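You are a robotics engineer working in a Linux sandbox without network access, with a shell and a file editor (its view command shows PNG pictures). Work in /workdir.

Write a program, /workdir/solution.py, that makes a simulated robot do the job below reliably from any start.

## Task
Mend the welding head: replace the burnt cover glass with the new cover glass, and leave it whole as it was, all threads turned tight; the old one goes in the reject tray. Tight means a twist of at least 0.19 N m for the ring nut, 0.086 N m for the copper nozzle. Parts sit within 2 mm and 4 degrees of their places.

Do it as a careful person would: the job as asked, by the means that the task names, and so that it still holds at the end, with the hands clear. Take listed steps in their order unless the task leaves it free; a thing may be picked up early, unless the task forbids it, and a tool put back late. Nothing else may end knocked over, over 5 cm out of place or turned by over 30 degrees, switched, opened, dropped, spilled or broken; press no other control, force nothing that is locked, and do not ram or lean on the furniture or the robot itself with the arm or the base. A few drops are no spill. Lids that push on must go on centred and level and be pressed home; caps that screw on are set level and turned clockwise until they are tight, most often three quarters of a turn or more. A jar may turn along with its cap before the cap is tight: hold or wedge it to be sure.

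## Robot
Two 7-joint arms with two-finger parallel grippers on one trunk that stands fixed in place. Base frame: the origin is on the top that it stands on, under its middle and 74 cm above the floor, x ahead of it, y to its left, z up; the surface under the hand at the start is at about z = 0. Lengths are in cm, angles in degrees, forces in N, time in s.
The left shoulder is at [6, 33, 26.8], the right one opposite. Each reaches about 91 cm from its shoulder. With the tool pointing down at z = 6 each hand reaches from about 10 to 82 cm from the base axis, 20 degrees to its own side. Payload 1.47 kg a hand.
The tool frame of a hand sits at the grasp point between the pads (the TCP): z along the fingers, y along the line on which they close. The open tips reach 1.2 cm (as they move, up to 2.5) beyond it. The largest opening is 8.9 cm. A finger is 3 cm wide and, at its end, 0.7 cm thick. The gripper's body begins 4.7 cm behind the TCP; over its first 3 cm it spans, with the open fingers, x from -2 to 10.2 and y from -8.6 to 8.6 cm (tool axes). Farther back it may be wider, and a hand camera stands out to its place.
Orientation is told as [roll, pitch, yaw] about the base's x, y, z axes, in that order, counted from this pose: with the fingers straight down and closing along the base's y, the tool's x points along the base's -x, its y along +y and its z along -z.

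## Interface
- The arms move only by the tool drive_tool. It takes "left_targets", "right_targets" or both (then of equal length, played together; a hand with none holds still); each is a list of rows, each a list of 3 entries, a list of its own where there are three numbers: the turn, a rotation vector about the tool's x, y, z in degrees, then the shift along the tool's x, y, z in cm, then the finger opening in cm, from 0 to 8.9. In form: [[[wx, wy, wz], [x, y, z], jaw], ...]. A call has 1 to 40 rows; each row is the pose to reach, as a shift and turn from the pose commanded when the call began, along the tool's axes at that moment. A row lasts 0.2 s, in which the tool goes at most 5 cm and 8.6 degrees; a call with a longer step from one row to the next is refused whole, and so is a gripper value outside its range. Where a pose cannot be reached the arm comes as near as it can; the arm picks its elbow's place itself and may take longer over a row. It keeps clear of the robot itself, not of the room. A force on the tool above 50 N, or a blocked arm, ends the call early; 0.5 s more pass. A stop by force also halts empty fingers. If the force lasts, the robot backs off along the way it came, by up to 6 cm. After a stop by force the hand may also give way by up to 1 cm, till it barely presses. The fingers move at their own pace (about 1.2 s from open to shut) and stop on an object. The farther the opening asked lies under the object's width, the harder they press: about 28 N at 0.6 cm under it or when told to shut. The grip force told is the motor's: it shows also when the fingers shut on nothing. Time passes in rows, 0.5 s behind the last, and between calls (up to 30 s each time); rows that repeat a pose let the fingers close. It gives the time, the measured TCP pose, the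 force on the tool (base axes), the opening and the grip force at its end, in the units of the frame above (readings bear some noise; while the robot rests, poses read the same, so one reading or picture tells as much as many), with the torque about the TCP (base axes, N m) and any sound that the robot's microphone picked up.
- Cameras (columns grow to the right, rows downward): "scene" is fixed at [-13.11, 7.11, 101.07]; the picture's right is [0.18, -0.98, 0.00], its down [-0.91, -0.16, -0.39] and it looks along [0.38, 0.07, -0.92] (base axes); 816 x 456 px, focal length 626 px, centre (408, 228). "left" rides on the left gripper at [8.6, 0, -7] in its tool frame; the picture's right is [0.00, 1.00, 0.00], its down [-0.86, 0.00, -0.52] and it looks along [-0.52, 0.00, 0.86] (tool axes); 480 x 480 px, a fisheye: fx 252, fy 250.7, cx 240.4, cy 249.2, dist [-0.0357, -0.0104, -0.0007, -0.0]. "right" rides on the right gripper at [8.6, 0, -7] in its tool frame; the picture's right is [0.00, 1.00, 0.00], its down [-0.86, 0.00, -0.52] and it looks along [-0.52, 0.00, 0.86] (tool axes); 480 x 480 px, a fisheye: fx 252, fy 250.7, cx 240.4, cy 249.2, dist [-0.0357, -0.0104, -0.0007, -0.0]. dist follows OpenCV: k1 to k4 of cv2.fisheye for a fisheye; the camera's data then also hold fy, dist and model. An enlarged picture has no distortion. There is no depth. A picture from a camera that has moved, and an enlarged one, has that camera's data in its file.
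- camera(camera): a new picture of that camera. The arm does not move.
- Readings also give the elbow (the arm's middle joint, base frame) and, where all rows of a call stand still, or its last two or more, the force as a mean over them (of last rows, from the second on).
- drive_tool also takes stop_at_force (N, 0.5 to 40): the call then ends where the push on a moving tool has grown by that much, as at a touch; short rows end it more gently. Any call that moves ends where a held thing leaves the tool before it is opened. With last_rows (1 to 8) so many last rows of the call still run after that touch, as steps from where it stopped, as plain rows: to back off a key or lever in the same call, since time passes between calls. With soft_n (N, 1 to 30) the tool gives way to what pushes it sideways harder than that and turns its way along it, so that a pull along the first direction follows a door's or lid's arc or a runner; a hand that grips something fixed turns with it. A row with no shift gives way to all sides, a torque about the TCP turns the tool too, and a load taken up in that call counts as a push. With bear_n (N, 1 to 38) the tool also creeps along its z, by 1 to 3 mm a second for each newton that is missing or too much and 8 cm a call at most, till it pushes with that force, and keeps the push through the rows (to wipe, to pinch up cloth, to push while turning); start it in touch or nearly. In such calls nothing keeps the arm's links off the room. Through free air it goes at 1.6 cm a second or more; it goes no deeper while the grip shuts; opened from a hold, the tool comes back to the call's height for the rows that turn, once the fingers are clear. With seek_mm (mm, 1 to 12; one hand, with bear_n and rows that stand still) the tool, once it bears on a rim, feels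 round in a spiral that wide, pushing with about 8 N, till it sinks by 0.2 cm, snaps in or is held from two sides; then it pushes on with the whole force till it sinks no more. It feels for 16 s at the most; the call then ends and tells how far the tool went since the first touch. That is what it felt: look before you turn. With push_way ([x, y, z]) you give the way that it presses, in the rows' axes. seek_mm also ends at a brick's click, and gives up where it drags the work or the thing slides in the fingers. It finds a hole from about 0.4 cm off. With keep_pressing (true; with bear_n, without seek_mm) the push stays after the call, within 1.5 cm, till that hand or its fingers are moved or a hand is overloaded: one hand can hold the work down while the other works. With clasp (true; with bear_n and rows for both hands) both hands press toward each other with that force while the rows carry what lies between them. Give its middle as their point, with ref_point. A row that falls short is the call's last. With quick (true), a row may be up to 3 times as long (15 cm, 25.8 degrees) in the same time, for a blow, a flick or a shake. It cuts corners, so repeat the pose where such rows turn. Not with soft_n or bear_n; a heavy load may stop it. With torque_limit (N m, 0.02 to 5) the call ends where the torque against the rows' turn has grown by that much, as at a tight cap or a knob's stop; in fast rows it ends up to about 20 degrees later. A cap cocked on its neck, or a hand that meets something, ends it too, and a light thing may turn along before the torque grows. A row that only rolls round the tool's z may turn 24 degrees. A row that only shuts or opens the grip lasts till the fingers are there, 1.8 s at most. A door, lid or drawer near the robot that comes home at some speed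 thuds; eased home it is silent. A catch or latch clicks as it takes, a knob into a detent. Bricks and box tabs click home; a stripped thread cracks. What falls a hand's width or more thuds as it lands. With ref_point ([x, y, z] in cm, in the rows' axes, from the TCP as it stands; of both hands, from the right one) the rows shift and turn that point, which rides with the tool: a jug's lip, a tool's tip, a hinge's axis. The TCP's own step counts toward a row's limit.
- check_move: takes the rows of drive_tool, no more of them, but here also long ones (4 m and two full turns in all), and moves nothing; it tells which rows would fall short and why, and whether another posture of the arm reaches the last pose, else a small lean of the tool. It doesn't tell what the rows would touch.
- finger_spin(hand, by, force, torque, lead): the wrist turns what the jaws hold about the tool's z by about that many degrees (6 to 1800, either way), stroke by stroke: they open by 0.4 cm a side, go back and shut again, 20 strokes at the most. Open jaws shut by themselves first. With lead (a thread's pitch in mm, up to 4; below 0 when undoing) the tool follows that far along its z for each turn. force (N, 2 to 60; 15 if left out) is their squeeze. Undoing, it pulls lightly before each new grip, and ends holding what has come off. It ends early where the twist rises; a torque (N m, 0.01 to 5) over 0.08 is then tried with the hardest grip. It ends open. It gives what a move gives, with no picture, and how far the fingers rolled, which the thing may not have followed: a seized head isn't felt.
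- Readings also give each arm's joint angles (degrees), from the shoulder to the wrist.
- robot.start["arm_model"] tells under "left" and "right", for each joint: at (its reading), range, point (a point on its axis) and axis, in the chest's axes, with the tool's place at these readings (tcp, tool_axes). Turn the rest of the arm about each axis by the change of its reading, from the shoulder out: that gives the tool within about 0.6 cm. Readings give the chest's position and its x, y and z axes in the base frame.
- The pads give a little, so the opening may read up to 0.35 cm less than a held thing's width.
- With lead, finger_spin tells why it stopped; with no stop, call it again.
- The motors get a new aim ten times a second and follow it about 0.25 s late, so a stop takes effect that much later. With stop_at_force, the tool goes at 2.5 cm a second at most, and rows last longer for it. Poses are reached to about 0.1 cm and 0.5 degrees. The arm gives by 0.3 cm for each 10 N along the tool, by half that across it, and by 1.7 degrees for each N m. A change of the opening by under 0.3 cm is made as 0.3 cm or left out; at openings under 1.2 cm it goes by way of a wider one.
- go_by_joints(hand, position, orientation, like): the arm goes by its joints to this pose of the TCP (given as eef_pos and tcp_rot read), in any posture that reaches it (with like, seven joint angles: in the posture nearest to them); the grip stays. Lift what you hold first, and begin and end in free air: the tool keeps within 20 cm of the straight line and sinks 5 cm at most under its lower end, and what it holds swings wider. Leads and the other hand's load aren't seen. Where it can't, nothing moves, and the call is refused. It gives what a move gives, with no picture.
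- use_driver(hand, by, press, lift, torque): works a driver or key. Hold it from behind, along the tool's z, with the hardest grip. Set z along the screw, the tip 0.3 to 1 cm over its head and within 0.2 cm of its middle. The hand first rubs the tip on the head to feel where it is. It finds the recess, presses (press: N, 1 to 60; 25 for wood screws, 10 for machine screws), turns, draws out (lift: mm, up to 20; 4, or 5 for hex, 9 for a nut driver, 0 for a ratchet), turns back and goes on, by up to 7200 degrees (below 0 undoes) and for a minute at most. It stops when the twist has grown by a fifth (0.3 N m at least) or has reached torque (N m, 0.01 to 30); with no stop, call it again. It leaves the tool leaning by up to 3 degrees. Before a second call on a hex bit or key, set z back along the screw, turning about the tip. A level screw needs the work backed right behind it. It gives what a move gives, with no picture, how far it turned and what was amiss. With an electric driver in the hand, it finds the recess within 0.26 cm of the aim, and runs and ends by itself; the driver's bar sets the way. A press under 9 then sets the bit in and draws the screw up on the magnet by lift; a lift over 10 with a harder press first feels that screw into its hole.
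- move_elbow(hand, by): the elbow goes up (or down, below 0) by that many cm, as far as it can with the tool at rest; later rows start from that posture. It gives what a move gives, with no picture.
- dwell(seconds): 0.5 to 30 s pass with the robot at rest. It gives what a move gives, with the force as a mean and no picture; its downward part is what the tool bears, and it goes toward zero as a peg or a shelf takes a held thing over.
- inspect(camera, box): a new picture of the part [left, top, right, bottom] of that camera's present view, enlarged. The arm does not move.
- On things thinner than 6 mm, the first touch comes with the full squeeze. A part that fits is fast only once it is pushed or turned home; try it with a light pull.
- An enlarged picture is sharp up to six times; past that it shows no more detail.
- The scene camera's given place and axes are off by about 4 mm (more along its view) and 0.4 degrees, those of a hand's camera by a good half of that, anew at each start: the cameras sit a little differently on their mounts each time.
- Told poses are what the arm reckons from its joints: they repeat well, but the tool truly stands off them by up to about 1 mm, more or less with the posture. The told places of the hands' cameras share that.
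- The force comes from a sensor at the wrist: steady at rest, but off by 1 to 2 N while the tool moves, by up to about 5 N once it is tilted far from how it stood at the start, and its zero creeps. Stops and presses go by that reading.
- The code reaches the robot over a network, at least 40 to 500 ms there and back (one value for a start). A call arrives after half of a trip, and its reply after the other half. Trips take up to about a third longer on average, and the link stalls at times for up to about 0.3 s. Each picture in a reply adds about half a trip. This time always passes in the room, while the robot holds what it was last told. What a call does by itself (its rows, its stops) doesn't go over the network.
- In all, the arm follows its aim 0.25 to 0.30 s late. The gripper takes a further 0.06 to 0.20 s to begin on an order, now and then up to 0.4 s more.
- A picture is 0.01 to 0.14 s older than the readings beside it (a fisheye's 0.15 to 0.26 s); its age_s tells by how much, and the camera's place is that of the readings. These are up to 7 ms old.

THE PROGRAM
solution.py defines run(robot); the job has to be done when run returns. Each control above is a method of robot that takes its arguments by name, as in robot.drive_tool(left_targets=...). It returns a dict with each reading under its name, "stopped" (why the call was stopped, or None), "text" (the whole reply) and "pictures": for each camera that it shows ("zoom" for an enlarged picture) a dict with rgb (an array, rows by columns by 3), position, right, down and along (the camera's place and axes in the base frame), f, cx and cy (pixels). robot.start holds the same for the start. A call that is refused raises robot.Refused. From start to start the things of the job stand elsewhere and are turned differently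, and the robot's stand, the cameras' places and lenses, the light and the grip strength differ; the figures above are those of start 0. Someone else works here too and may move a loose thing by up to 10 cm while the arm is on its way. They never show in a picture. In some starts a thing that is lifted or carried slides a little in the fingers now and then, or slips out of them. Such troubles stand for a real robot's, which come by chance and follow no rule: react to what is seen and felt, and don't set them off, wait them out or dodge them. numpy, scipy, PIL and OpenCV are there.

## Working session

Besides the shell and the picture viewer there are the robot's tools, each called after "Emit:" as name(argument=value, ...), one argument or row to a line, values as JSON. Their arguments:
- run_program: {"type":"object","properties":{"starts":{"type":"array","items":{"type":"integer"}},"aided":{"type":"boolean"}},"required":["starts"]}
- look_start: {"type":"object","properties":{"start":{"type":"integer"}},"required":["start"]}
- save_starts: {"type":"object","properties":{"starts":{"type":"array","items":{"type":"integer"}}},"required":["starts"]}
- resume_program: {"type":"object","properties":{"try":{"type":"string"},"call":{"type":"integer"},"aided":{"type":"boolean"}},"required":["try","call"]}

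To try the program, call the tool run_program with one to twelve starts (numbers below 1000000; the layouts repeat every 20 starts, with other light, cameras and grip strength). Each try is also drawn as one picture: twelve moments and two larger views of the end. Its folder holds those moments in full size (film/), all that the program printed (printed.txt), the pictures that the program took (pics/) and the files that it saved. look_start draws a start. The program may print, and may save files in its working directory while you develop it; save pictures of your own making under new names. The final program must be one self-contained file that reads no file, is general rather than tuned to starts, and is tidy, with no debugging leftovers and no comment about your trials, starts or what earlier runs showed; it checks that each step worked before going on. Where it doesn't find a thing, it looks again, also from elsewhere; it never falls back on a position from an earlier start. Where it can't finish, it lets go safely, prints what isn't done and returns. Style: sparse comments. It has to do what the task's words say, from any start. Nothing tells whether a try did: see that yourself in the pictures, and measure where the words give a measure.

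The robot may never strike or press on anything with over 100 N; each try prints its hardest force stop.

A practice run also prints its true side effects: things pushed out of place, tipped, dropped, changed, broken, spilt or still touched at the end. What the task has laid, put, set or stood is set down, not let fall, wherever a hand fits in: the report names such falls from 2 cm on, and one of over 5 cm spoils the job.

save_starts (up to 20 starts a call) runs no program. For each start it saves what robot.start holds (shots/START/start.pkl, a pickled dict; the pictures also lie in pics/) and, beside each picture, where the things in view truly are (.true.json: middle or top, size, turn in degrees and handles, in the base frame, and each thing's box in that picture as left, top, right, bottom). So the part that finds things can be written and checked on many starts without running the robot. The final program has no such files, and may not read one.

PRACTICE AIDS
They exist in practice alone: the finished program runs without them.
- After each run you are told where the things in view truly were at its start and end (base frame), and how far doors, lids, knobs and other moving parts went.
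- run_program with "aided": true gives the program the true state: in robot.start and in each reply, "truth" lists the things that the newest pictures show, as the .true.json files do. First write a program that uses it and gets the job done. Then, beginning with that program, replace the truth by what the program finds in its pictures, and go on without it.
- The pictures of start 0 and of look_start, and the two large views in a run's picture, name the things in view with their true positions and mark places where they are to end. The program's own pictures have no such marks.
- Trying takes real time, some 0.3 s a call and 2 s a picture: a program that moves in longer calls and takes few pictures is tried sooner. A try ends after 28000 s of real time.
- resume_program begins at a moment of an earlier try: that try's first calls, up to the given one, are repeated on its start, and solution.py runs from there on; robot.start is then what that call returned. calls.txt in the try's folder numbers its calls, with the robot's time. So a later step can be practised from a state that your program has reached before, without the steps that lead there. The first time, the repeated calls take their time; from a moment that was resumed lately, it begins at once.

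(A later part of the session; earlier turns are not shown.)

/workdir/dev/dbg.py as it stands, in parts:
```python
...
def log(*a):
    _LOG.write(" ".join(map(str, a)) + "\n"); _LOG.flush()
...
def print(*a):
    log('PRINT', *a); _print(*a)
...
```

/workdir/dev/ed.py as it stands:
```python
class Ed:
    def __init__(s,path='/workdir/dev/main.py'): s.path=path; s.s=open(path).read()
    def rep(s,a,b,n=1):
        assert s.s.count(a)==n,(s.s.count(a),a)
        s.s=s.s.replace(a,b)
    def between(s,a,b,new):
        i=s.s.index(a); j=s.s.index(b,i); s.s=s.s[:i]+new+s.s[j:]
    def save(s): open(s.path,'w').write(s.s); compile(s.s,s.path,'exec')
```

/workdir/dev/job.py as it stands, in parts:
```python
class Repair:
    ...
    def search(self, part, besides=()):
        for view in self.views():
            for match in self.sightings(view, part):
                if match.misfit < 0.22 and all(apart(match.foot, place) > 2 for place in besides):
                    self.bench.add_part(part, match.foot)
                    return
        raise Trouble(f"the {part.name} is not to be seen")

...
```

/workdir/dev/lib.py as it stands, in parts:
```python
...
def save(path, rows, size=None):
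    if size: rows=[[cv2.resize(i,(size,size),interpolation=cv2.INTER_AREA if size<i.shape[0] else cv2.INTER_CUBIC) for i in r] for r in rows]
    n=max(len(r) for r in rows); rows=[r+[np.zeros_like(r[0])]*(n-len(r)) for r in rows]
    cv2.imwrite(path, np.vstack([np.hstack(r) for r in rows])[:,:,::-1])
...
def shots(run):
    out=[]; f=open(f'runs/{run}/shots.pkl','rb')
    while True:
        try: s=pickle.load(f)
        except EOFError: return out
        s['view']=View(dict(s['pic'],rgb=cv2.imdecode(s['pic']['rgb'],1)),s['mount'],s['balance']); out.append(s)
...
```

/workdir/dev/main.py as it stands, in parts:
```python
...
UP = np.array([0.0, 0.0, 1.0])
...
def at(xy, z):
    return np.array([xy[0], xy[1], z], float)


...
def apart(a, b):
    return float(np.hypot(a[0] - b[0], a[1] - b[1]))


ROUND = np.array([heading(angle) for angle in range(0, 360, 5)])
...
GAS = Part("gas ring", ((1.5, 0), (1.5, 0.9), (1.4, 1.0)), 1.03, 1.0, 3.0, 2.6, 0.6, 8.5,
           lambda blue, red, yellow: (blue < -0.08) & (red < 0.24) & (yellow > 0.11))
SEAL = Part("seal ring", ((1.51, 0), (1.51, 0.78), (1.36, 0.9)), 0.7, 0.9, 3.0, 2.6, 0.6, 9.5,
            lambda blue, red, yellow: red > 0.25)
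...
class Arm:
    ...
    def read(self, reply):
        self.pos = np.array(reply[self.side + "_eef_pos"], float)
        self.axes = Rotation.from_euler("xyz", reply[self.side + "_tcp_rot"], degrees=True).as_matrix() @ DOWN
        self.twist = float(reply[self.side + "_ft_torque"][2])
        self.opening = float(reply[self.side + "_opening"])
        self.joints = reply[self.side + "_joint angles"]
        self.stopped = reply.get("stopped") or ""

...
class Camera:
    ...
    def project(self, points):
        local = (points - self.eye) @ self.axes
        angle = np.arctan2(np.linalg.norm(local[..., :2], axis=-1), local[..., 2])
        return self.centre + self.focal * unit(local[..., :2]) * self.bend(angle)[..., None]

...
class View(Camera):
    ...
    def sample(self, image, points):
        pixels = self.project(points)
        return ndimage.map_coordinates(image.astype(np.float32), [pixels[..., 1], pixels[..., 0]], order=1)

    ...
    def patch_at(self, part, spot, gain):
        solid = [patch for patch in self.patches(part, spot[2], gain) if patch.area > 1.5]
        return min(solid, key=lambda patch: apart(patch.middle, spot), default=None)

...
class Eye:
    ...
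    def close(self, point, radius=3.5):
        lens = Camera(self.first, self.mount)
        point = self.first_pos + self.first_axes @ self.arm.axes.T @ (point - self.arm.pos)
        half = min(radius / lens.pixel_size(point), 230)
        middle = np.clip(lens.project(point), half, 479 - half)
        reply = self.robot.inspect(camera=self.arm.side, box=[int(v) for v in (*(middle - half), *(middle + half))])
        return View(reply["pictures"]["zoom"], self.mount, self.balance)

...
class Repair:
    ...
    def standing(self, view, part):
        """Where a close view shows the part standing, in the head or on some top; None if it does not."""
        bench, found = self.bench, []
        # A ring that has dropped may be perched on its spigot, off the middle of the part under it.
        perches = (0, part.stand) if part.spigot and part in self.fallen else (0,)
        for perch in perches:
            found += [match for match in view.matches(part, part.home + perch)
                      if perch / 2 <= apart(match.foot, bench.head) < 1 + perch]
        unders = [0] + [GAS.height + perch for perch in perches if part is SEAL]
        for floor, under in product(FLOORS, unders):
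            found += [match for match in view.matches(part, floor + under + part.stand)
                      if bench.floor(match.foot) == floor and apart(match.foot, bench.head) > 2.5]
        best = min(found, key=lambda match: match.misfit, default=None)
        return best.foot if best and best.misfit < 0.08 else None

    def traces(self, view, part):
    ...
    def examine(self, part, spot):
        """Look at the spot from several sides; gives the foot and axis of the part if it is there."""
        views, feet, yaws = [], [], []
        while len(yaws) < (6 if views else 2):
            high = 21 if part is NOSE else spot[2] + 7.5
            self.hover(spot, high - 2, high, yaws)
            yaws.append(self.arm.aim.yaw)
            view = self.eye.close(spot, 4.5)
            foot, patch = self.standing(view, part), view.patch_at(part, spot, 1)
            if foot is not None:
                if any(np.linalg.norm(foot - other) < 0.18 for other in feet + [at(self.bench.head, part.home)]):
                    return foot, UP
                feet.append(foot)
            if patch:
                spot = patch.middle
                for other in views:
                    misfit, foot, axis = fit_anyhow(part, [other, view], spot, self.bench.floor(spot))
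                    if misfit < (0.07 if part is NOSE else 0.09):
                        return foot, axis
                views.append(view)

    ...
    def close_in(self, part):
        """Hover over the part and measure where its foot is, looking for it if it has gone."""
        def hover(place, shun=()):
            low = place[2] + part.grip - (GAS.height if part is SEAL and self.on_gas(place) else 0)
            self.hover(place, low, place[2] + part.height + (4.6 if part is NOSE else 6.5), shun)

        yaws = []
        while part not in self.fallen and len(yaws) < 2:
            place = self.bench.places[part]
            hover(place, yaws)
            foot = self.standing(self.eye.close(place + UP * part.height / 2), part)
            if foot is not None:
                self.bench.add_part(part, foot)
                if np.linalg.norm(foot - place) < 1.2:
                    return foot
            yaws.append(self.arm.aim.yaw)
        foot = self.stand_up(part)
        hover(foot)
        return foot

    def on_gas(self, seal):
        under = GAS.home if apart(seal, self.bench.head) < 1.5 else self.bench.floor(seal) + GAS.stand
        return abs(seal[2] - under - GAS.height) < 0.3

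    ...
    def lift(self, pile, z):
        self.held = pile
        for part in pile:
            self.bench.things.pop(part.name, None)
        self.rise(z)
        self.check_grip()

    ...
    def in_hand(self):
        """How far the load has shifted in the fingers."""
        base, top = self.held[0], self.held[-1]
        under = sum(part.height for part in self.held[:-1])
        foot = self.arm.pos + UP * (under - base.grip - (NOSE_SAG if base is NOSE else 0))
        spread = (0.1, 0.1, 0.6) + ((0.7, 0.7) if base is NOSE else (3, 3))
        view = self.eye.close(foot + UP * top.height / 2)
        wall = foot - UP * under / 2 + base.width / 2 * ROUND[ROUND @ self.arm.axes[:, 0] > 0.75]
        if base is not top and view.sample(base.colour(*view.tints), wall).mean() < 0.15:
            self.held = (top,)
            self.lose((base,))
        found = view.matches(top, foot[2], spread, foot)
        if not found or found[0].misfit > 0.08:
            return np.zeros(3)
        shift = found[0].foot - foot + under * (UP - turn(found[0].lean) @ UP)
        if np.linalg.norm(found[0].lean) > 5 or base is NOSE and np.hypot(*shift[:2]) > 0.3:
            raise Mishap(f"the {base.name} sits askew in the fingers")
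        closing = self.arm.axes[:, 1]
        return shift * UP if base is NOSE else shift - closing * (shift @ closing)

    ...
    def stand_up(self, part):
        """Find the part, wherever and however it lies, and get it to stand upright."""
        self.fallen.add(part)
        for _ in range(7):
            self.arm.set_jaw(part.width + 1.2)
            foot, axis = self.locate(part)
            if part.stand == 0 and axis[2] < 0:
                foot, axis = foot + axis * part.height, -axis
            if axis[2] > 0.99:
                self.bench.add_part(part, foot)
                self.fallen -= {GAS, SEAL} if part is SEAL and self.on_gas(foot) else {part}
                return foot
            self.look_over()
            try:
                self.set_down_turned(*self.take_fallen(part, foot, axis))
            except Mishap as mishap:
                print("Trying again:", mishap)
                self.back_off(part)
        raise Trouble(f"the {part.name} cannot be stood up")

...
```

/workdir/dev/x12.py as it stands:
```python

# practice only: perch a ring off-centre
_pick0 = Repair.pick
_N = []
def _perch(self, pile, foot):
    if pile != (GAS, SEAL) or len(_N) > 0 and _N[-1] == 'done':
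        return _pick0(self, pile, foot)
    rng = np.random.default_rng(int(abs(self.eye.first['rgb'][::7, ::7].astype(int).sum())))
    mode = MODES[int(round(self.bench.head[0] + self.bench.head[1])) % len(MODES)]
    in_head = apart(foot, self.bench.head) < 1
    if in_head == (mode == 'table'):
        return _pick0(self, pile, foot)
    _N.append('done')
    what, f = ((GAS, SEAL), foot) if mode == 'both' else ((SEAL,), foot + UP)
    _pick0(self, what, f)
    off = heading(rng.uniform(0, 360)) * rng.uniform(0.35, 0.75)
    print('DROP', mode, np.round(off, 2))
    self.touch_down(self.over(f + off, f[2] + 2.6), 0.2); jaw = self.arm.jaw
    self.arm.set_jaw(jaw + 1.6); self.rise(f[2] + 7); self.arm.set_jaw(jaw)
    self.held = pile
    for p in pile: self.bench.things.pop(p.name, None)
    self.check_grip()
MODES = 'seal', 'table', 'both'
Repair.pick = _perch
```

View /workdir/dev/o.png

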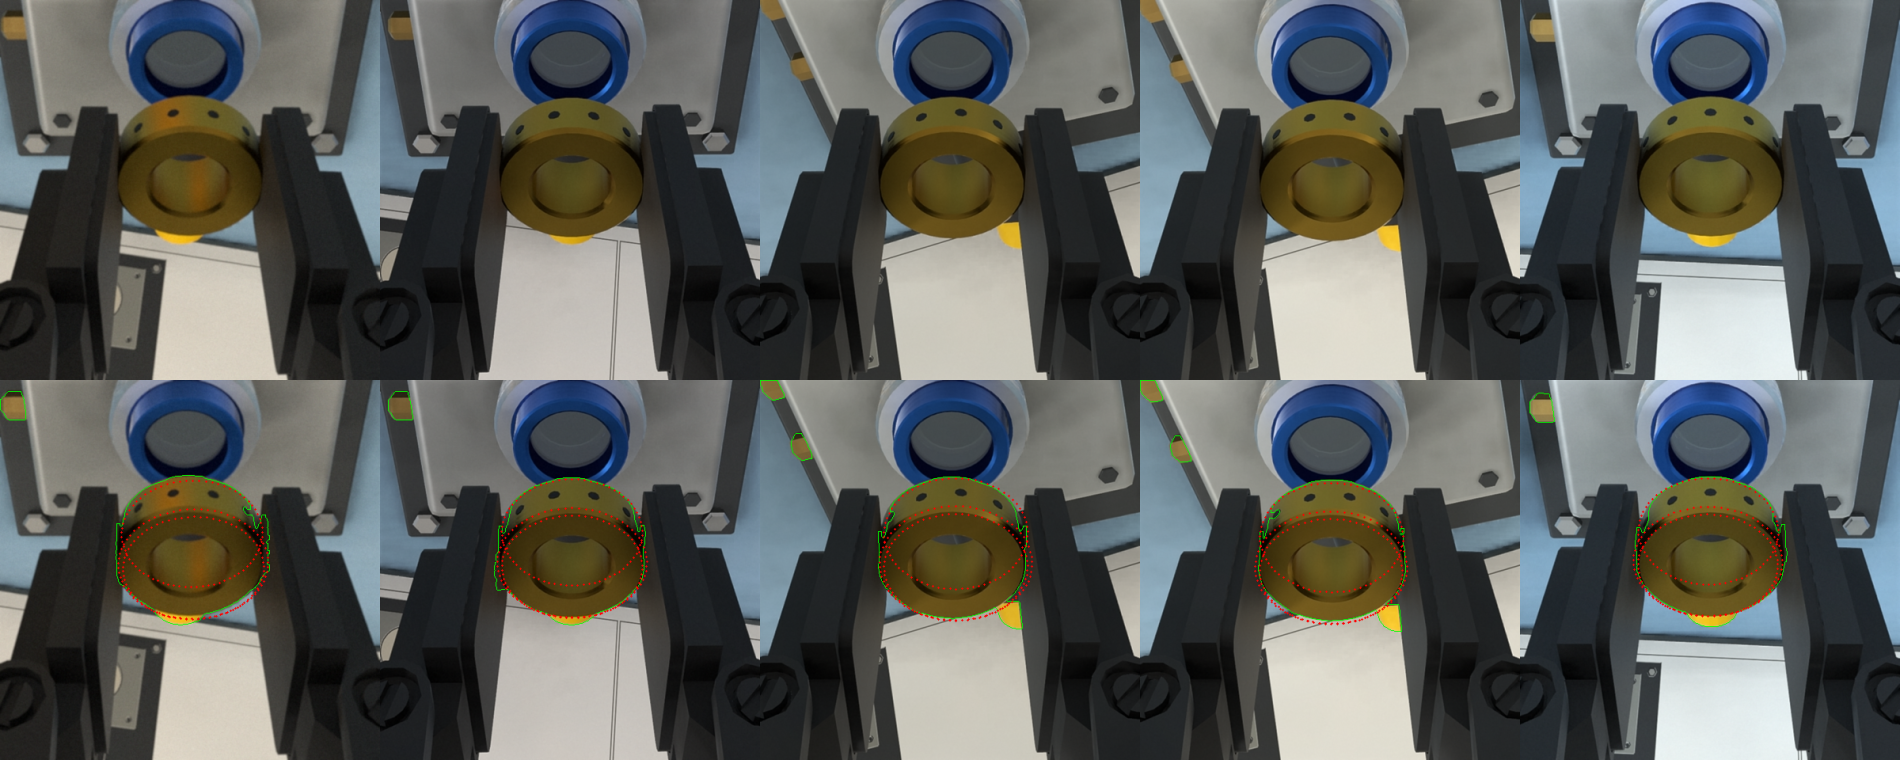

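```bash
cd /workdir && cat > dev/t22.py <<'EOF'
exec(open('/workdir/dev/lib.py').read())
def st(v,pts,name):
    px=v.project(pts); ok=(px>2).all(1)&(px<v.rgb.shape[0]-3).all(1)
    if ok.mean()<0.9: return
    vals=[v.sample(t,pts[ok]) for t in (*v.tints,v.rgb[...,0])]
    print(f'{name:28s}',' '.join(str(np.percentile(x,[5,50,95]).round(2 if i<3 else 0)) for i,x in enumerate(vals)))
ims=[]
for r in sorted(glob.glob('runs/052*'))+sorted(glob.glob('runs/051*')):
    n=0;m=0
    for s in shots(r[5:]):
        v=s['view']; t=s['truth']
        if s['kind']=='close' and 'gas ring' in t and t['gas ring'][1]==0 and apart(s['args'][0],t['gas ring'][0])<1 and apart(t['gas ring'][0],t['seal ring'][0])>3 and n<2:
            c=np.array(t['gas ring'][0]); st(v,c+UP*0.8+1.15*ROUND,r[5:]+f' ring z{c[2]}'); n+=1; ims.append(v.picture['rgb'])
        if s['kind']=='wide' and 'reject tray' in t and m<1 and s['pos'][2]<17 and apart(s['pos'],t['reject tray'][0])<2:
            c=np.array(t['reject tray'][0]); st(v,at(c,0.4)+3*ROUND[ROUND@(v.eye-c)>0],r[5:]+' tray'); m+=1
S=pickle.load(open('dev/gas.pkl','rb'))
for s in S:
    v=View(dict(s['pic'],rgb=cv2.imdecode(s['pic']['rgb'],1)),s['mount'],s['balance'])
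    m=cv2.erode(((v.rgb[...,0]>190)&(v.tints[0]<-0.4)).astype(np.uint8),np.ones((5,5)))>0; m[:len(m)//2]=0
    if m.any(): print('plug',*[np.percentile(t[m],[5,50,95]).round(2) for t in (*v.tints,v.rgb[...,0])])
save('dev/o.png',[ims[:6],ims[6:12],ims[12:18]],260)
EOF
python3 dev/t22.py
```

```text
052_start0 ring z0.8         [-0.59 -0.58 -0.57] [0.12 0.13 0.13] [0.48 0.49 0.5 ] [ 99. 105. 111.]
052_start0 ring z0.8         [-0.55 -0.53 -0.39] [0.05 0.11 0.12] [0.34 0.45 0.46] [224. 249. 258.]
052_start0 tray              [-0.59 -0.56 -0.54] [0.12 0.12 0.13] [0.45 0.46 0.5 ] [145. 164. 182.]
052_start1 tray              [-0.66 -0.64 -0.62] [0.13 0.13 0.14] [0.53 0.55 0.58] [150. 188. 193.]
052_start2 tray              [-0.61 -0.59 -0.54] [0.13 0.13 0.14] [0.45 0.5  0.52] [153. 174. 188.]
052_start3 tray              [-0.62 -0.6  -0.58] [0.13 0.13 0.14] [0.49 0.5  0.53] [142. 167. 174.]
052_start4 tray              [-0.59 -0.58 -0.54] [0.12 0.13 0.13] [0.45 0.49 0.5 ] [213. 227. 254.]
052_start4 ring z0.8         [-0.57 -0.56 -0.56] [0.12 0.13 0.13] [0.47 0.47 0.48] [112. 117. 128.]
052_start4 ring z0.8         [-0.53 -0.45 -0.25] [0.03 0.04 0.11] [0.22 0.42 0.45] [272. 273. 273.]
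052_start5 tray              [-0.6  -0.59 -0.57] [0.12 0.12 0.13] [0.48 0.5  0.51] [167. 178. 198.]
052_start5 ring z0.8         [-0.58 -0.57 -0.56] [0.12 0.12 0.13] [0.47 0.48 0.5 ] [88. 94. 99.]
052_start5 ring z0.8         [-0.54 -0.48 -0.27] [0.02 0.09 0.11] [0.25 0.41 0.46] [210. 232. 239.]
052_start6 tray              [-0.59 -0.57 -0.56] [0.12 0.13 0.13] [0.47 0.48 0.49] [163. 184. 201.]
052_start7 tray              [-0.61 -0.59 -0.57] [0.12 0.12 0.13] [0.49 0.51 0.52] [202. 210. 224.]
052_start8 tray              [-0.65 -0.62 -0.58] [0.13 0.14 0.15] [0.49 0.52 0.56] [156. 177. 200.]
051_start31 ring z0.8        [-0.58 -0.57 -0.56] [0.12 0.13 0.13] [0.47 0.48 0.49] [105. 110. 127.]
051_start31 ring z0.8        [-0.55 -0.52 -0.4 ] [0.06 0.1  0.12] [0.35 0.44 0.46] [200. 227. 242.]
051_start31 tray             [-0.62 -0.6  -0.59] [0.12 0.13 0.13] [0.5  0.51 0.54] [175. 189. 208.]
plug [-0.83 -0.77 -0.72] [0.12 0.12 0.13] [0.66 0.72 0.79] [231.4  243.12 246.09]
plug [-0.83 -0.81 -0.73] [0.12 0.13 0.13] [0.67 0.76 0.78] [205.52 217.73 222.32]
plug [-0.8  -0.74 -0.68] [0.11 0.12 0.13] [0.61 0.68 0.76] [208.9  229.34 232.07]
plug [-0.7  -0.68 -0.66] [0.11 0.11 0.12] [0.59 0.62 0.64] [220.29 226.47 228.78]
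plug [-0.7  -0.68 -0.65] [0.11 0.11 0.12] [0.58 0.61 0.63] [233.41 240.05 243.11]
plug [-0.69 -0.67 -0.64] [0.11 0.11 0.12] [0.57 0.61 0.62] [243.41 249.32 253.39]
plug [-0.69 -0.67 -0.64] [0.11 0.11 0.12] [0.58 0.61 0.63] [225.02 231.15 234.12]
plug [-0.8  -0.77 -0.71] [0.13 0.13 0.13] [0.64 0.71 0.74] [233.35 253.89 262.47]
plug [-0.82 -0.78 -0.7 ] [0.13 0.13 0.13] [0.63 0.72 0.77] [199.64 207.41 210.77]Traceback (most recent call last):
  File "/workdir/dev/t22.py", line 21, in <module>
    save('dev/o.png',[ims[:6],ims[6:12],ims[12:18]],260)
    ~~~~^^^^^^^^^^^^^^^^^^^^^^^^^^^^^^^^^^^^^^^^^^^^^^^^
  File "<string>", line 10, in save
IndexError: list index out of range
```

View /workdir/dev/o.png

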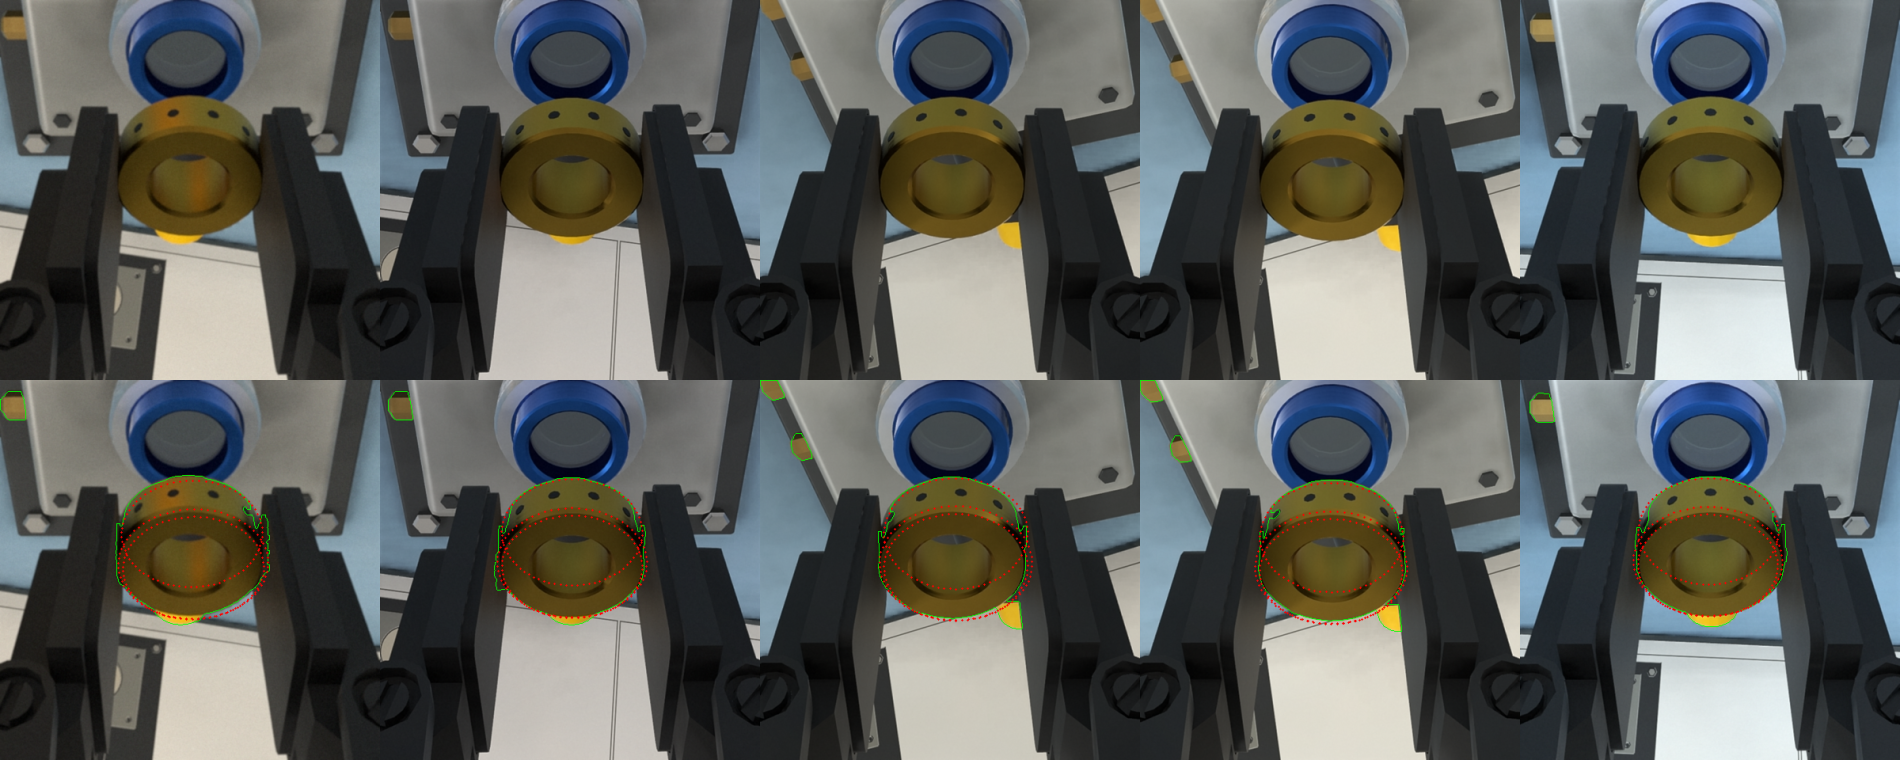

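```bash
cd /workdir && python3 - <<'EOF'
import re,glob,numpy as np,collections
D=collections.defaultdict(list)
for f in sorted(glob.glob('runs/0[3-5]*/log.txt')):
    for l in open(f):
        m=re.search(r'matches (\w+( \w+)?) \(Match\(\[.*?\], lean \[(.*?)\], misfit ([\d.]+)',l)
        if m: D[m.group(1)].append((float(m.group(4)),np.hypot(*map(float,m.group(3).split())),f[5:-8]))
for k,v in D.items():
    a=np.array([x[:2] for x in v]); print(k,len(v),'misfit',np.percentile(a[:,0],[5,50,90,97,100]).round(3),'lean',np.percentile(a[:,1],[50,90,97,100]).round(1))
    print('   ',[(m,round(float(l),1),r) for m,l,r in v if l>4 or m>0.045])
EOF
```

```text
new glass 90 misfit [0.014 0.019 0.023 0.025 0.029] lean [ 1.   2.7  9.4 10.3]
    [(0.018, 6.6, '044_start10'), (0.019, 6.1, '044_start3'), (0.024, 10.3, '044_start5'), (0.025, 9.5, '047_start1'), (0.014, 6.8, '047_start10'), (0.018, 9.4, '047_start3'), (0.023, 10.2, '047_start5'), (0.018, 4.4, '048_start8')]
seal ring 81 misfit [0.013 0.019 0.024 0.028 0.036] lean [0.9 1.4 1.9 3.8]
    []
nose 85 misfit [0.008 0.01  0.014 0.037 0.045] lean [0.2 0.4 0.7 1.1]
    []
gas ring 10 misfit [0.033 0.066 0.081 0.086 0.088] lean [4.8 6.3 6.5 6.6]
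    [(0.061, 3.4, '047_start3'), (0.05, 3.8, '051_start31'), (0.076, 5.9, '052_start0'), (0.075, 6.6, '052_start0'), (0.072, 6.2, '052_start0'), (0.08, 6.3, '052_start0'), (0.088, 6.3, '052_start0'), (0.059, 3.2, '052_start4')]
```

```bash
cd /workdir && python3 - <<'EOF'
exec(open('dev/ed.py').read()); e=Ed()
e.rep('''        if not found or found[0].misfit > 0.08:
            return np.zeros(3)''','''        if not found or found[0].misfit > 0.045:
            return np.zeros(3)''')
e.save()
import re,glob,collections
C=collections.Counter(); n=0
for f in sorted(glob.glob('runs/0[2-5]*/log.txt')):
    L=open(f).read().split('\n'); n+=1
    for i,l in enumerate(L):
        if l.startswith('> lose'):
            prev=[x for x in L[max(0,i-40):i] if x.startswith(('> ','DROP','PRINT DROP'))]
            if any('DROP' in x for x in prev[-4:]): continue
            C[(l[7:],prev[-1].split()[1] if prev else '')]+=1
print(n)
for k,v in C.most_common(): print(v,k)
EOF
```

```text
147
4 ('((nose))', 'pick')
3 ('((gas ring, seal ring))', 'pick')
2 ('((burnt glass))', 'pick')
2 ('((nose))', 'go_over_nut')
2 ('((gas ring, seal ring))', 'hover')
1 ('((new glass))', 'pick')
1 ('((seal ring))', 'set_down_turned')
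1 ('((nose))', 'hover')
1 ('((gas ring))', 'pick')
```

```bash
cd /workdir && python3 - <<'EOF'
exec(open('dev/ed.py').read()); e=Ed()
e.rep('''        """Where a close view shows the part standing, in the head or on some top; None if it does not."""''',
'''        """Where the part may stand by a close view, in the head or on some top; likeliest first."""''')
e.rep('''        best = min(found, key=lambda match: match.misfit, default=None)
        return best.foot if best and best.misfit < 0.08 else None
''','''        return [match.foot for match in sorted(found, key=lambda match: match.misfit) if match.misfit < 0.08]
''')
e.between('''            foot, patch = self.standing(view, part), view.patch_at(part, spot, 1)''','''            if patch:
                spot = patch.middle''','''            places, patch = self.standing(view, part), view.patch_at(part, spot, 1)
            for foot, other in [*product(places[:1], [at(self.bench.head, part.home)]), *product(places, feet)]:
                if np.linalg.norm(foot - other) < 0.18:
                    return foot, UP
            feet += places
''')
e.rep('''            foot = self.standing(self.eye.close(place + UP * part.height / 2), part)
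            if foot is not None:
''','''            for foot in self.standing(self.eye.close(place + UP * part.height / 2), part)[:1]:
''')
e.rep('''                self.fallen -= {GAS, SEAL} if part is SEAL and self.on_gas(foot) else {part}
''','')
e.rep('''        self.held = pile
        for part in pile:
''','''        self.held = pile
        self.fallen -= set(pile)
        for part in pile:
''')
e.save()
EOF
python3 - <<'EOF'
s=open('/workdir/dev/x12.py').read()
s=s.replace("MODES[int(round(self.bench.head[0] + self.bench.head[1])) % len(MODES)]","MODES[rng.integers(len(MODES))]")
s=s.replace("if in_head == (mode == 'table'):","if in_head == ('table' in mode):")
s=s.replace("if mode == 'both' else","if 'both' in mode else")
s=s.replace("rng.uniform(0.35, 0.75)","rng.uniform(0.35, 0.75) * ('home' not in mode)")
s=s.replace("MODES = 'seal', 'table', 'both'","MODES = 'seal', 'seal', 'table', 'both', 'both', 'both home', 'both table home'")
open('/workdir/dev/x12.py','w').write(s)
EOF
cat dev/main.py dev/dbg.py dev/x12.py > solution.py; python3 -m py_compile solution.py; rm -rf __pycache__
```

```text
(no output)
```

Emit:
run_program(
  starts=[9,10,11,12,13,14,15,16,17,18,19,20],
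  aided=true,
)

```text
start 9: the program ran to its end; ended at 387 s after 253 calls; force stops 0; side effects: none; picture: runs/053_start9/film.png
truly, at the start (base frame, cm): new cover glass middle [33.6, -9.4, 0.8], turned 35.0 degrees; nose cone middle [27.0, 10.0, 11.4], turned -90.0 degrees; spatter shield middle [27.0, 10.0, 13.9], turned -90.0 degrees; ring nut middle [27.0, 10.0, 9.0], turned -90.0 degrees; copper nozzle middle [27.0, 10.0, 15.8], turned -90.0 degrees; reject tray top [17.1, -13.3, 0.4], turned -123.0 degrees; leaflet middle [53.3, -2.3, 13.3], turned -86.0 degrees
truly, at the end (base frame, cm): new cover glass middle [27.0, 10.0, 7.7], turned 35.0 degrees; nose cone middle [27.0, 10.0, 11.4], turned -91.0 degrees; spatter shield middle [27.0, 10.0, 13.9], turned -91.0 degrees; ring nut middle [27.0, 10.0, 9.0], turned -118.0 degrees; copper nozzle middle [27.0, 10.0, 15.8], turned -91.0 degrees; burnt cover glass middle [17.2, -13.4, 1.2], turned -89.0 degrees; reject tray top [17.1, -13.3, 0.4], turned -123.0 degrees; reject tray middle [17.1, -13.3, 1.3], turned -123.0 degrees; leaflet middle [53.3, -2.3, 13.3], turned -86.0 degrees
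DROP seal [-0.32 -0.3   0.  ]
Trying again: the gas ring slipped out of the fingers
The cover glass is replaced and the ring nut is tight.
t 387.0 calls 253

start 10: the program ran to its end; ended at 385 s after 322 calls; force stops 0; side effects: none; picture: runs/053_start10/film.png
truly, at the start (base frame, cm): new cover glass middle [29.9, -11.0, 0.8], turned -23.0 degrees; nose cone middle [22.0, 10.0, 11.4], turned -90.0 degrees; spatter shield middle [22.0, 10.0, 13.9], turned -90.0 degrees; ring nut middle [22.0, 10.0, 9.0], turned -90.0 degrees; copper nozzle middle [22.0, 10.0, 15.8], turned -90.0 degrees; reject tray top [13.7, -17.8, 0.4], turned -72.0 degrees; leaflet middle [48.5, 17.2, 13.3], turned -103.0 degrees
truly, at the end (base frame, cm): new cover glass middle [22.0, 10.0, 7.7], turned -11.0 degrees; nose cone middle [21.9, 10.0, 11.4], turned -91.0 degrees; spatter shield middle [21.9, 10.0, 13.9], turned -91.0 degrees; ring nut middle [22.0, 10.0, 9.0], turned -115.0 degrees; copper nozzle middle [21.9, 10.0, 15.8], turned -91.0 degrees; burnt cover glass middle [13.6, -17.8, 1.2], turned -97.0 degrees; reject tray top [13.7, -17.8, 0.4], turned -72.0 degrees; leaflet middle [48.5, 17.2, 13.3], turned -103.0 degrees; reject tray middle [13.7, -17.8, 1.3], turned -72.0 degrees
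DROP table [-0.62 -0.21  0.  ]
Trying again: the gas ring slipped out of the fingers
The cover glass is replaced and the ring nut is tight.
t 385.2 calls 322

start 11: the program ran to its end; ended at 324 s after 268 calls; force stops 0; side effects: none; picture: runs/053_start11/film.png
truly, at the start (base frame, cm): new cover glass middle [29.4, -2.0, 0.8], turned 177.0 degrees; nose cone middle [27.0, 10.0, 11.4], turned -90.0 degrees; spatter shield middle [27.0, 10.0, 13.9], turned -90.0 degrees; ring nut middle [27.0, 10.0, 9.0], turned -90.0 degrees; copper nozzle middle [27.0, 10.0, 15.8], turned -90.0 degrees; reject tray top [17.9, -12.7, 0.4], turned 73.0 degrees; leaflet middle [51.3, 10.5, 13.3], turned -102.0 degrees; reject tray middle [17.9, -12.7, 1.3], turned 73.0 degrees
truly, at the end (base frame, cm): new cover glass middle [27.0, 10.0, 7.7], turned -138.0 degrees; nose cone middle [27.1, 10.0, 11.4], turned -92.0 degrees; spatter shield middle [27.1, 10.0, 13.9], turned -92.0 degrees; ring nut middle [27.0, 10.0, 9.0], turned -119.0 degrees; copper nozzle middle [27.1, 10.0, 15.8], turned -92.0 degrees; burnt cover glass middle [18.0, -12.5, 1.2], turned -91.0 degrees; reject tray top [17.9, -12.7, 0.4], turned 73.0 degrees; reject tray middle [17.9, -12.7, 1.3], turned 73.0 degrees; leaflet middle [51.3, 10.5, 13.3], turned -102.0 degrees
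DROP both [0.36 0.11 0.  ]
Trying again: the gas ring slipped out of the fingers
The cover glass is replaced and the ring nut is tight.
t 324.3 calls 268

start 12: the program ran to its end; ended at 382 s after 236 calls; force stops 0; side effects: none; picture: runs/053_start12/film.png
truly, at the start (base frame, cm): new cover glass middle [17.3, 15.8, 0.8], turned -164.0 degrees; nose cone middle [27.0, 25.0, 11.4], turned -90.0 degrees; spatter shield middle [27.0, 25.0, 13.9], turned -90.0 degrees; ring nut middle [27.0, 25.0, 9.0], turned -90.0 degrees; copper nozzle middle [27.0, 25.0, 15.8], turned -90.0 degrees; reject tray top [29.9, 3.6, 0.4], turned 62.0 degrees; reject tray middle [29.9, 3.6, 1.3], turned 62.0 degrees; bench bin middle [58.0, 67.0, 4.3], turned -90.0 degrees; leaflet middle [52.8, 21.3, 13.3], turned -79.0 degrees
truly, at the end (base frame, cm): new cover glass middle [27.0, 25.0, 7.7], turned -164.0 degrees; nose cone middle [27.0, 25.0, 11.4], turned -90.0 degrees; spatter shield middle [27.0, 25.0, 13.9], turned -90.0 degrees; ring nut middle [27.0, 25.0, 9.0], turned -118.0 degrees; copper nozzle middle [27.0, 25.0, 15.8], turned -90.0 degrees; burnt cover glass middle [30.0, 3.4, 1.2], turned -105.0 degrees; reject tray top [29.9, 3.6, 0.4], turned 62.0 degrees; reject tray middle [29.9, 3.6, 1.3], turned 62.0 degrees; leaflet middle [52.8, 21.3, 13.3], turned -79.0 degrees
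DROP both [ 0.31 -0.48  0.  ]
Trying again: the gas ring slipped out of the fingers
The cover glass is replaced and the ring nut is tight.
t 381.8 calls 236

start 13: the program ran to its end; ended at 296 s after 239 calls; force stops 0; side effects: none; picture: runs/053_start13/film.png
truly, at the start (base frame, cm): new cover glass middle [23.2, 10.2, 0.8], turned -129.0 degrees; nose cone middle [27.0, 20.0, 11.4], turned -90.0 degrees; spatter shield middle [27.0, 20.0, 13.9], turned -90.0 degrees; ring nut middle [27.0, 20.0, 9.0], turned -90.0 degrees; copper nozzle middle [27.0, 20.0, 15.8], turned -90.0 degrees; reject tray top [31.9, -1.4, 0.4], turned -116.0 degrees; leaflet middle [51.4, 11.7, 13.3], turned -85.0 degrees; reject tray middle [31.9, -1.4, 1.3], turned -116.0 degrees; bench bin middle [58.0, 62.0, 4.3], turned -90.0 degrees
truly, at the end (base frame, cm): nose cone middle [27.0, 20.0, 11.4], turned -90.0 degrees; spatter shield middle [27.0, 20.0, 13.9], turned -90.0 degrees; ring nut middle [27.0, 20.0, 9.0], turned -117.0 degrees; copper nozzle middle [27.0, 20.0, 15.8], turned -90.0 degrees; burnt cover glass middle [32.0, -1.4, 1.2], turned -120.0 degrees; reject tray top [31.9, -1.4, 0.4], turned -116.0 degrees; reject tray middle [31.9, -1.4, 1.3], turned -116.0 degrees; leaflet middle [51.4, 11.7, 13.3], turned -85.0 degrees
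DROP both table home [-0.  0.  0.]
Trying again: the gas ring slipped out of the fingers
The cover glass is replaced and the ring nut is tight.
t 295.8 calls 239

start 14: the program ran to its end; ended at 506 s after 372 calls; force stops 0; side effects: none; picture: runs/053_start14/film.png
truly, at the start (base frame, cm): new cover glass middle [4.6, 10.3, 0.8], turned 76.0 degrees; nose cone middle [12.0, 20.0, 11.4], turned -90.0 degrees; spatter shield middle [12.0, 20.0, 13.9], turned -90.0 degrees; ring nut middle [12.0, 20.0, 9.0], turned -90.0 degrees; copper nozzle middle [12.0, 20.0, 15.8], turned -90.0 degrees; reject tray top [12.6, 0.5, 0.4], turned -90.0 degrees; leaflet middle [38.3, 17.9, 13.3], turned -94.0 degrees; bench bin middle [43.0, 78.0, 4.3], turned -93.0 degrees; bench bin middle [43.0, 62.0, 4.3], turned -90.0 degrees
truly, at the end (base frame, cm): nose cone middle [12.0, 20.0, 11.4], turned -106.0 degrees; spatter shield middle [12.0, 20.0, 13.9], turned -106.0 degrees; ring nut middle [12.0, 20.0, 9.0], turned -144.0 degrees; copper nozzle middle [12.0, 20.0, 15.8], turned -106.0 degrees; burnt cover glass middle [12.7, 0.7, 1.2], turned 74.0 degrees; reject tray top [12.6, 0.5, 0.4], turned -90.0 degrees; reject tray middle [12.6, 0.5, 1.3], turned -90.0 degrees; leaflet middle [38.3, 17.9, 13.3], turned -94.0 degrees
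DROP both [ 0.03 -0.48  0.  ]
Trying again: the gas ring slipped out of the fingers
The cover glass is replaced and the ring nut is tight.
t 506.2 calls 372

start 15: the program ran to its end; ended at 414 s after 333 calls; force stops 0; side effects: none; picture: runs/053_start15/film.png
truly, at the start (base frame, cm): new cover glass middle [15.2, -8.6, 0.8], turned -114.0 degrees; nose cone middle [27.0, 10.0, 11.4], turned -90.0 degrees; spatter shield middle [27.0, 10.0, 13.9], turned -90.0 degrees; ring nut middle [27.0, 10.0, 9.0], turned -90.0 degrees; copper nozzle middle [27.0, 10.0, 15.8], turned -90.0 degrees; reject tray top [30.2, -9.7, 0.4], turned 36.0 degrees; leaflet middle [56.7, 9.0, 13.3], turned -88.0 degrees; reject tray middle [30.2, -9.7, 1.3], turned 36.0 degrees
truly, at the end (base frame, cm): new cover glass middle [27.0, 10.0, 7.7], turned -113.0 degrees; nose cone middle [27.1, 10.0, 11.4], turned -90.0 degrees; spatter shield middle [27.1, 10.0, 13.9], turned -90.0 degrees; ring nut middle [27.0, 10.0, 9.0], turned -118.0 degrees; copper nozzle middle [27.1, 10.0, 15.8], turned -90.0 degrees; burnt cover glass middle [30.4, -9.7, 1.2], turned -91.0 degrees; reject tray top [30.3, -9.7, 0.4], turned 36.0 degrees; reject tray middle [30.3, -9.7, 1.3], turned 36.0 degrees; leaflet middle [56.7, 9.0, 13.3], turned -88.0 degrees
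DROP seal [-0.54  0.45  0.  ]
Trying again: the gas ring slipped out of the fingers
The cover glass is replaced and the ring nut is tight.
t 413.5 calls 333

start 16: the program ran to its end; ended at 333 s after 248 calls; force stops 0; side effects: none; picture: runs/053_start16/film.png
truly, at the start (base frame, cm): new cover glass middle [16.0, -10.6, 0.8], turned 113.0 degrees; nose cone middle [32.0, 15.0, 11.4], turned -90.0 degrees; spatter shield middle [32.0, 15.0, 13.9], turned -90.0 degrees; ring nut middle [32.0, 15.0, 9.0], turned -90.0 degrees; copper nozzle middle [32.0, 15.0, 15.8], turned -90.0 degrees; reject tray top [37.0, -3.9, 0.4], turned -125.0 degrees; reject tray middle [37.0, -3.9, 1.3], turned -125.0 degrees; leaflet middle [58.8, 12.4, 13.3], turned -91.0 degrees
truly, at the end (base frame, cm): new cover glass middle [32.0, 15.0, 7.7], turned 112.0 degrees; nose cone middle [32.1, 15.0, 11.4], turned -91.0 degrees; spatter shield middle [32.1, 15.0, 13.9], turned -91.0 degrees; ring nut middle [32.0, 15.0, 9.0], turned -120.0 degrees; copper nozzle middle [32.1, 15.0, 15.8], turned -91.0 degrees; burnt cover glass middle [36.9, -3.8, 1.2], turned -92.0 degrees; reject tray top [37.1, -3.8, 0.4], turned -125.0 degrees; reject tray middle [37.1, -3.8, 1.3], turned -125.0 degrees; leaflet middle [58.8, 12.4, 13.3], turned -91.0 degrees
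DROP both [-0.25  0.3   0.  ]
Trying again: the gas ring slipped out of the fingers
The cover glass is replaced and the ring nut is tight.
t 333.3 calls 248

start 17: the program ran to its end; ended at 416 s after 303 calls; force stops 0; side effects: none; picture: runs/053_start17/film.png
truly, at the start (base frame, cm): new cover glass middle [18.1, 5.2, 0.8], turned -49.0 degrees; nose cone middle [22.0, 20.0, 11.4], turned -90.0 degrees; spatter shield middle [22.0, 20.0, 13.9], turned -90.0 degrees; ring nut middle [22.0, 20.0, 9.0], turned -90.0 degrees; copper nozzle middle [22.0, 20.0, 15.8], turned -90.0 degrees; reject tray top [24.4, -9.4, 0.4], turned 125.0 degrees; leaflet middle [44.4, 29.9, 13.3], turned -81.0 degrees; reject tray middle [24.4, -9.4, 1.3], turned 125.0 degrees
truly, at the end (base frame, cm): new cover glass middle [22.0, 20.0, 7.7], turned -55.0 degrees; nose cone middle [22.1, 20.0, 11.4], turned -24.0 degrees; spatter shield middle [22.1, 20.0, 13.9], turned -21.0 degrees; ring nut middle [22.0, 20.0, 9.0], turned -43.0 degrees; copper nozzle middle [22.1, 20.0, 15.8], turned -20.0 degrees; burnt cover glass middle [24.1, -9.7, 1.2], turned -99.0 degrees; reject tray top [24.1, -9.6, 0.4], turned 125.0 degrees; reject tray middle [24.1, -9.6, 1.3], turned 125.0 degrees; leaflet middle [44.4, 29.9, 13.3], turned -81.0 degrees
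Trying again: the nose slipped out of the fingers
DROP table [ 0.17 -0.64  0.  ]
Trying again: the gas ring slipped out of the fingers
The cover glass is replaced and the ring nut is tight.
t 415.9 calls 303

start 18: the program ran to its end; ended at 780 s after 486 calls; force stops 0; side effects: none; picture: runs/053_start18/film.png
truly, at the start (base frame, cm): new cover glass middle [3.5, -7.9, 0.8], turned -82.0 degrees; nose cone middle [17.0, 20.0, 11.4], turned -90.0 degrees; spatter shield middle [17.0, 20.0, 13.9], turned -90.0 degrees; ring nut middle [17.0, 20.0, 9.0], turned -90.0 degrees; copper nozzle middle [17.0, 20.0, 15.8], turned -90.0 degrees; reject tray top [27.8, -10.0, 0.4], turned -79.0 degrees; leaflet middle [41.2, 27.2, 13.3], turned -80.0 degrees; bench bin middle [48.0, 62.0, 4.3], turned -90.0 degrees; reject tray middle [27.8, -10.0, 1.3], turned -79.0 degrees
truly, at the end (base frame, cm): nose cone middle [17.1, 20.0, 11.4], turned -109.0 degrees; spatter shield middle [17.1, 20.0, 13.9], turned -109.0 degrees; ring nut middle [17.0, 20.0, 9.0], turned -62.0 degrees; copper nozzle middle [17.1, 20.0, 15.8], turned -109.0 degrees; burnt cover glass middle [28.0, -10.2, 1.2], turned -77.0 degrees; reject tray top [27.8, -9.9, 0.4], turned -79.0 degrees; reject tray middle [27.8, -9.9, 1.3], turned -79.0 degrees; leaflet middle [41.2, 27.2, 13.3], turned -80.0 degrees
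DROP both [-0.51  0.25  0.  ]
Trying again: the gas ring slipped out of the fingers
Trying again: the seal ring slipped out of the fingers
Trying again: the nose slipped out of the fingers
The cover glass is replaced and the ring nut is tight.
t 780.3 calls 486

start 19: the program ran to its end; ended at 492 s after 338 calls; force stops 0; side effects: none; picture: runs/053_start19/film.png
truly, at the start (base frame, cm): new cover glass middle [37.2, -2.9, 0.8], turned -74.0 degrees; nose cone middle [32.0, 20.0, 11.4], turned -90.0 degrees; spatter shield middle [32.0, 20.0, 13.9], turned -90.0 degrees; ring nut middle [32.0, 20.0, 9.0], turned -90.0 degrees; copper nozzle middle [32.0, 20.0, 15.8], turned -90.0 degrees; reject tray top [38.6, -13.3, 0.4], turned -97.0 degrees; leaflet middle [54.8, 23.2, 13.3], turned -100.0 degrees; reject tray middle [38.6, -13.3, 1.3], turned -97.0 degrees
truly, at the end (base frame, cm): new cover glass middle [32.0, 20.0, 7.7], turned 15.0 degrees; nose cone middle [32.1, 20.0, 11.4], turned -91.0 degrees; spatter shield middle [32.1, 20.0, 13.9], turned -91.0 degrees; ring nut middle [32.0, 20.0, 9.0], turned -115.0 degrees; copper nozzle middle [32.1, 20.0, 15.8], turned -91.0 degrees; burnt cover glass middle [38.4, -13.4, 1.2], turned -89.0 degrees; reject tray top [38.6, -13.3, 0.4], turned -97.0 degrees; reject tray middle [38.6, -13.3, 1.3], turned -97.0 degrees
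DROP seal [ 0.08 -0.59  0.  ]
Trying again: the gas ring slipped out of the fingers
The cover glass is replaced and the ring nut is tight.
t 491.6 calls 338

start 20: the program ran to its end; ended at 348 s after 243 calls; force stops 0; side effects: none; picture: runs/053_start20/film.png
truly, at the start (base frame, cm): new cover glass middle [27.6, -2.0, 0.8], turned -42.0 degrees; nose cone middle [22.0, 20.0, 11.4], turned -90.0 degrees; spatter shield middle [22.0, 20.0, 13.9], turned -90.0 degrees; ring nut middle [22.0, 20.0, 9.0], turned -90.0 degrees; copper nozzle middle [22.0, 20.0, 15.8], turned -90.0 degrees; reject tray top [16.8, -1.2, 0.4], turned -73.0 degrees; leaflet middle [44.4, 20.9, 13.3], turned -82.0 degrees; bench bin middle [53.0, 62.0, 4.3], turned -90.0 degrees
truly, at the end (base frame, cm): new cover glass middle [22.0, 20.0, 7.7], turned -43.0 degrees; nose cone middle [22.0, 20.0, 11.4], turned -90.0 degrees; spatter shield middle [22.0, 20.0, 13.9], turned -90.0 degrees; ring nut middle [22.0, 20.0, 9.0], turned -115.0 degrees; copper nozzle middle [22.0, 20.0, 15.8], turned -90.0 degrees; burnt cover glass middle [16.8, -0.9, 1.2], turned -46.0 degrees; reject tray top [16.9, -1.1, 0.4], turned -73.0 degrees; reject tray middle [16.9, -1.1, 1.3], turned -73.0 degrees; leaflet middle [44.4, 20.9, 13.3], turned -82.0 degrees
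DROP both table home [-0.  0.  0.]
Trying again: the gas ring slipped out of the fingers
The cover glass is replaced and the ring nut is tight.
t 347.8 calls 243
```

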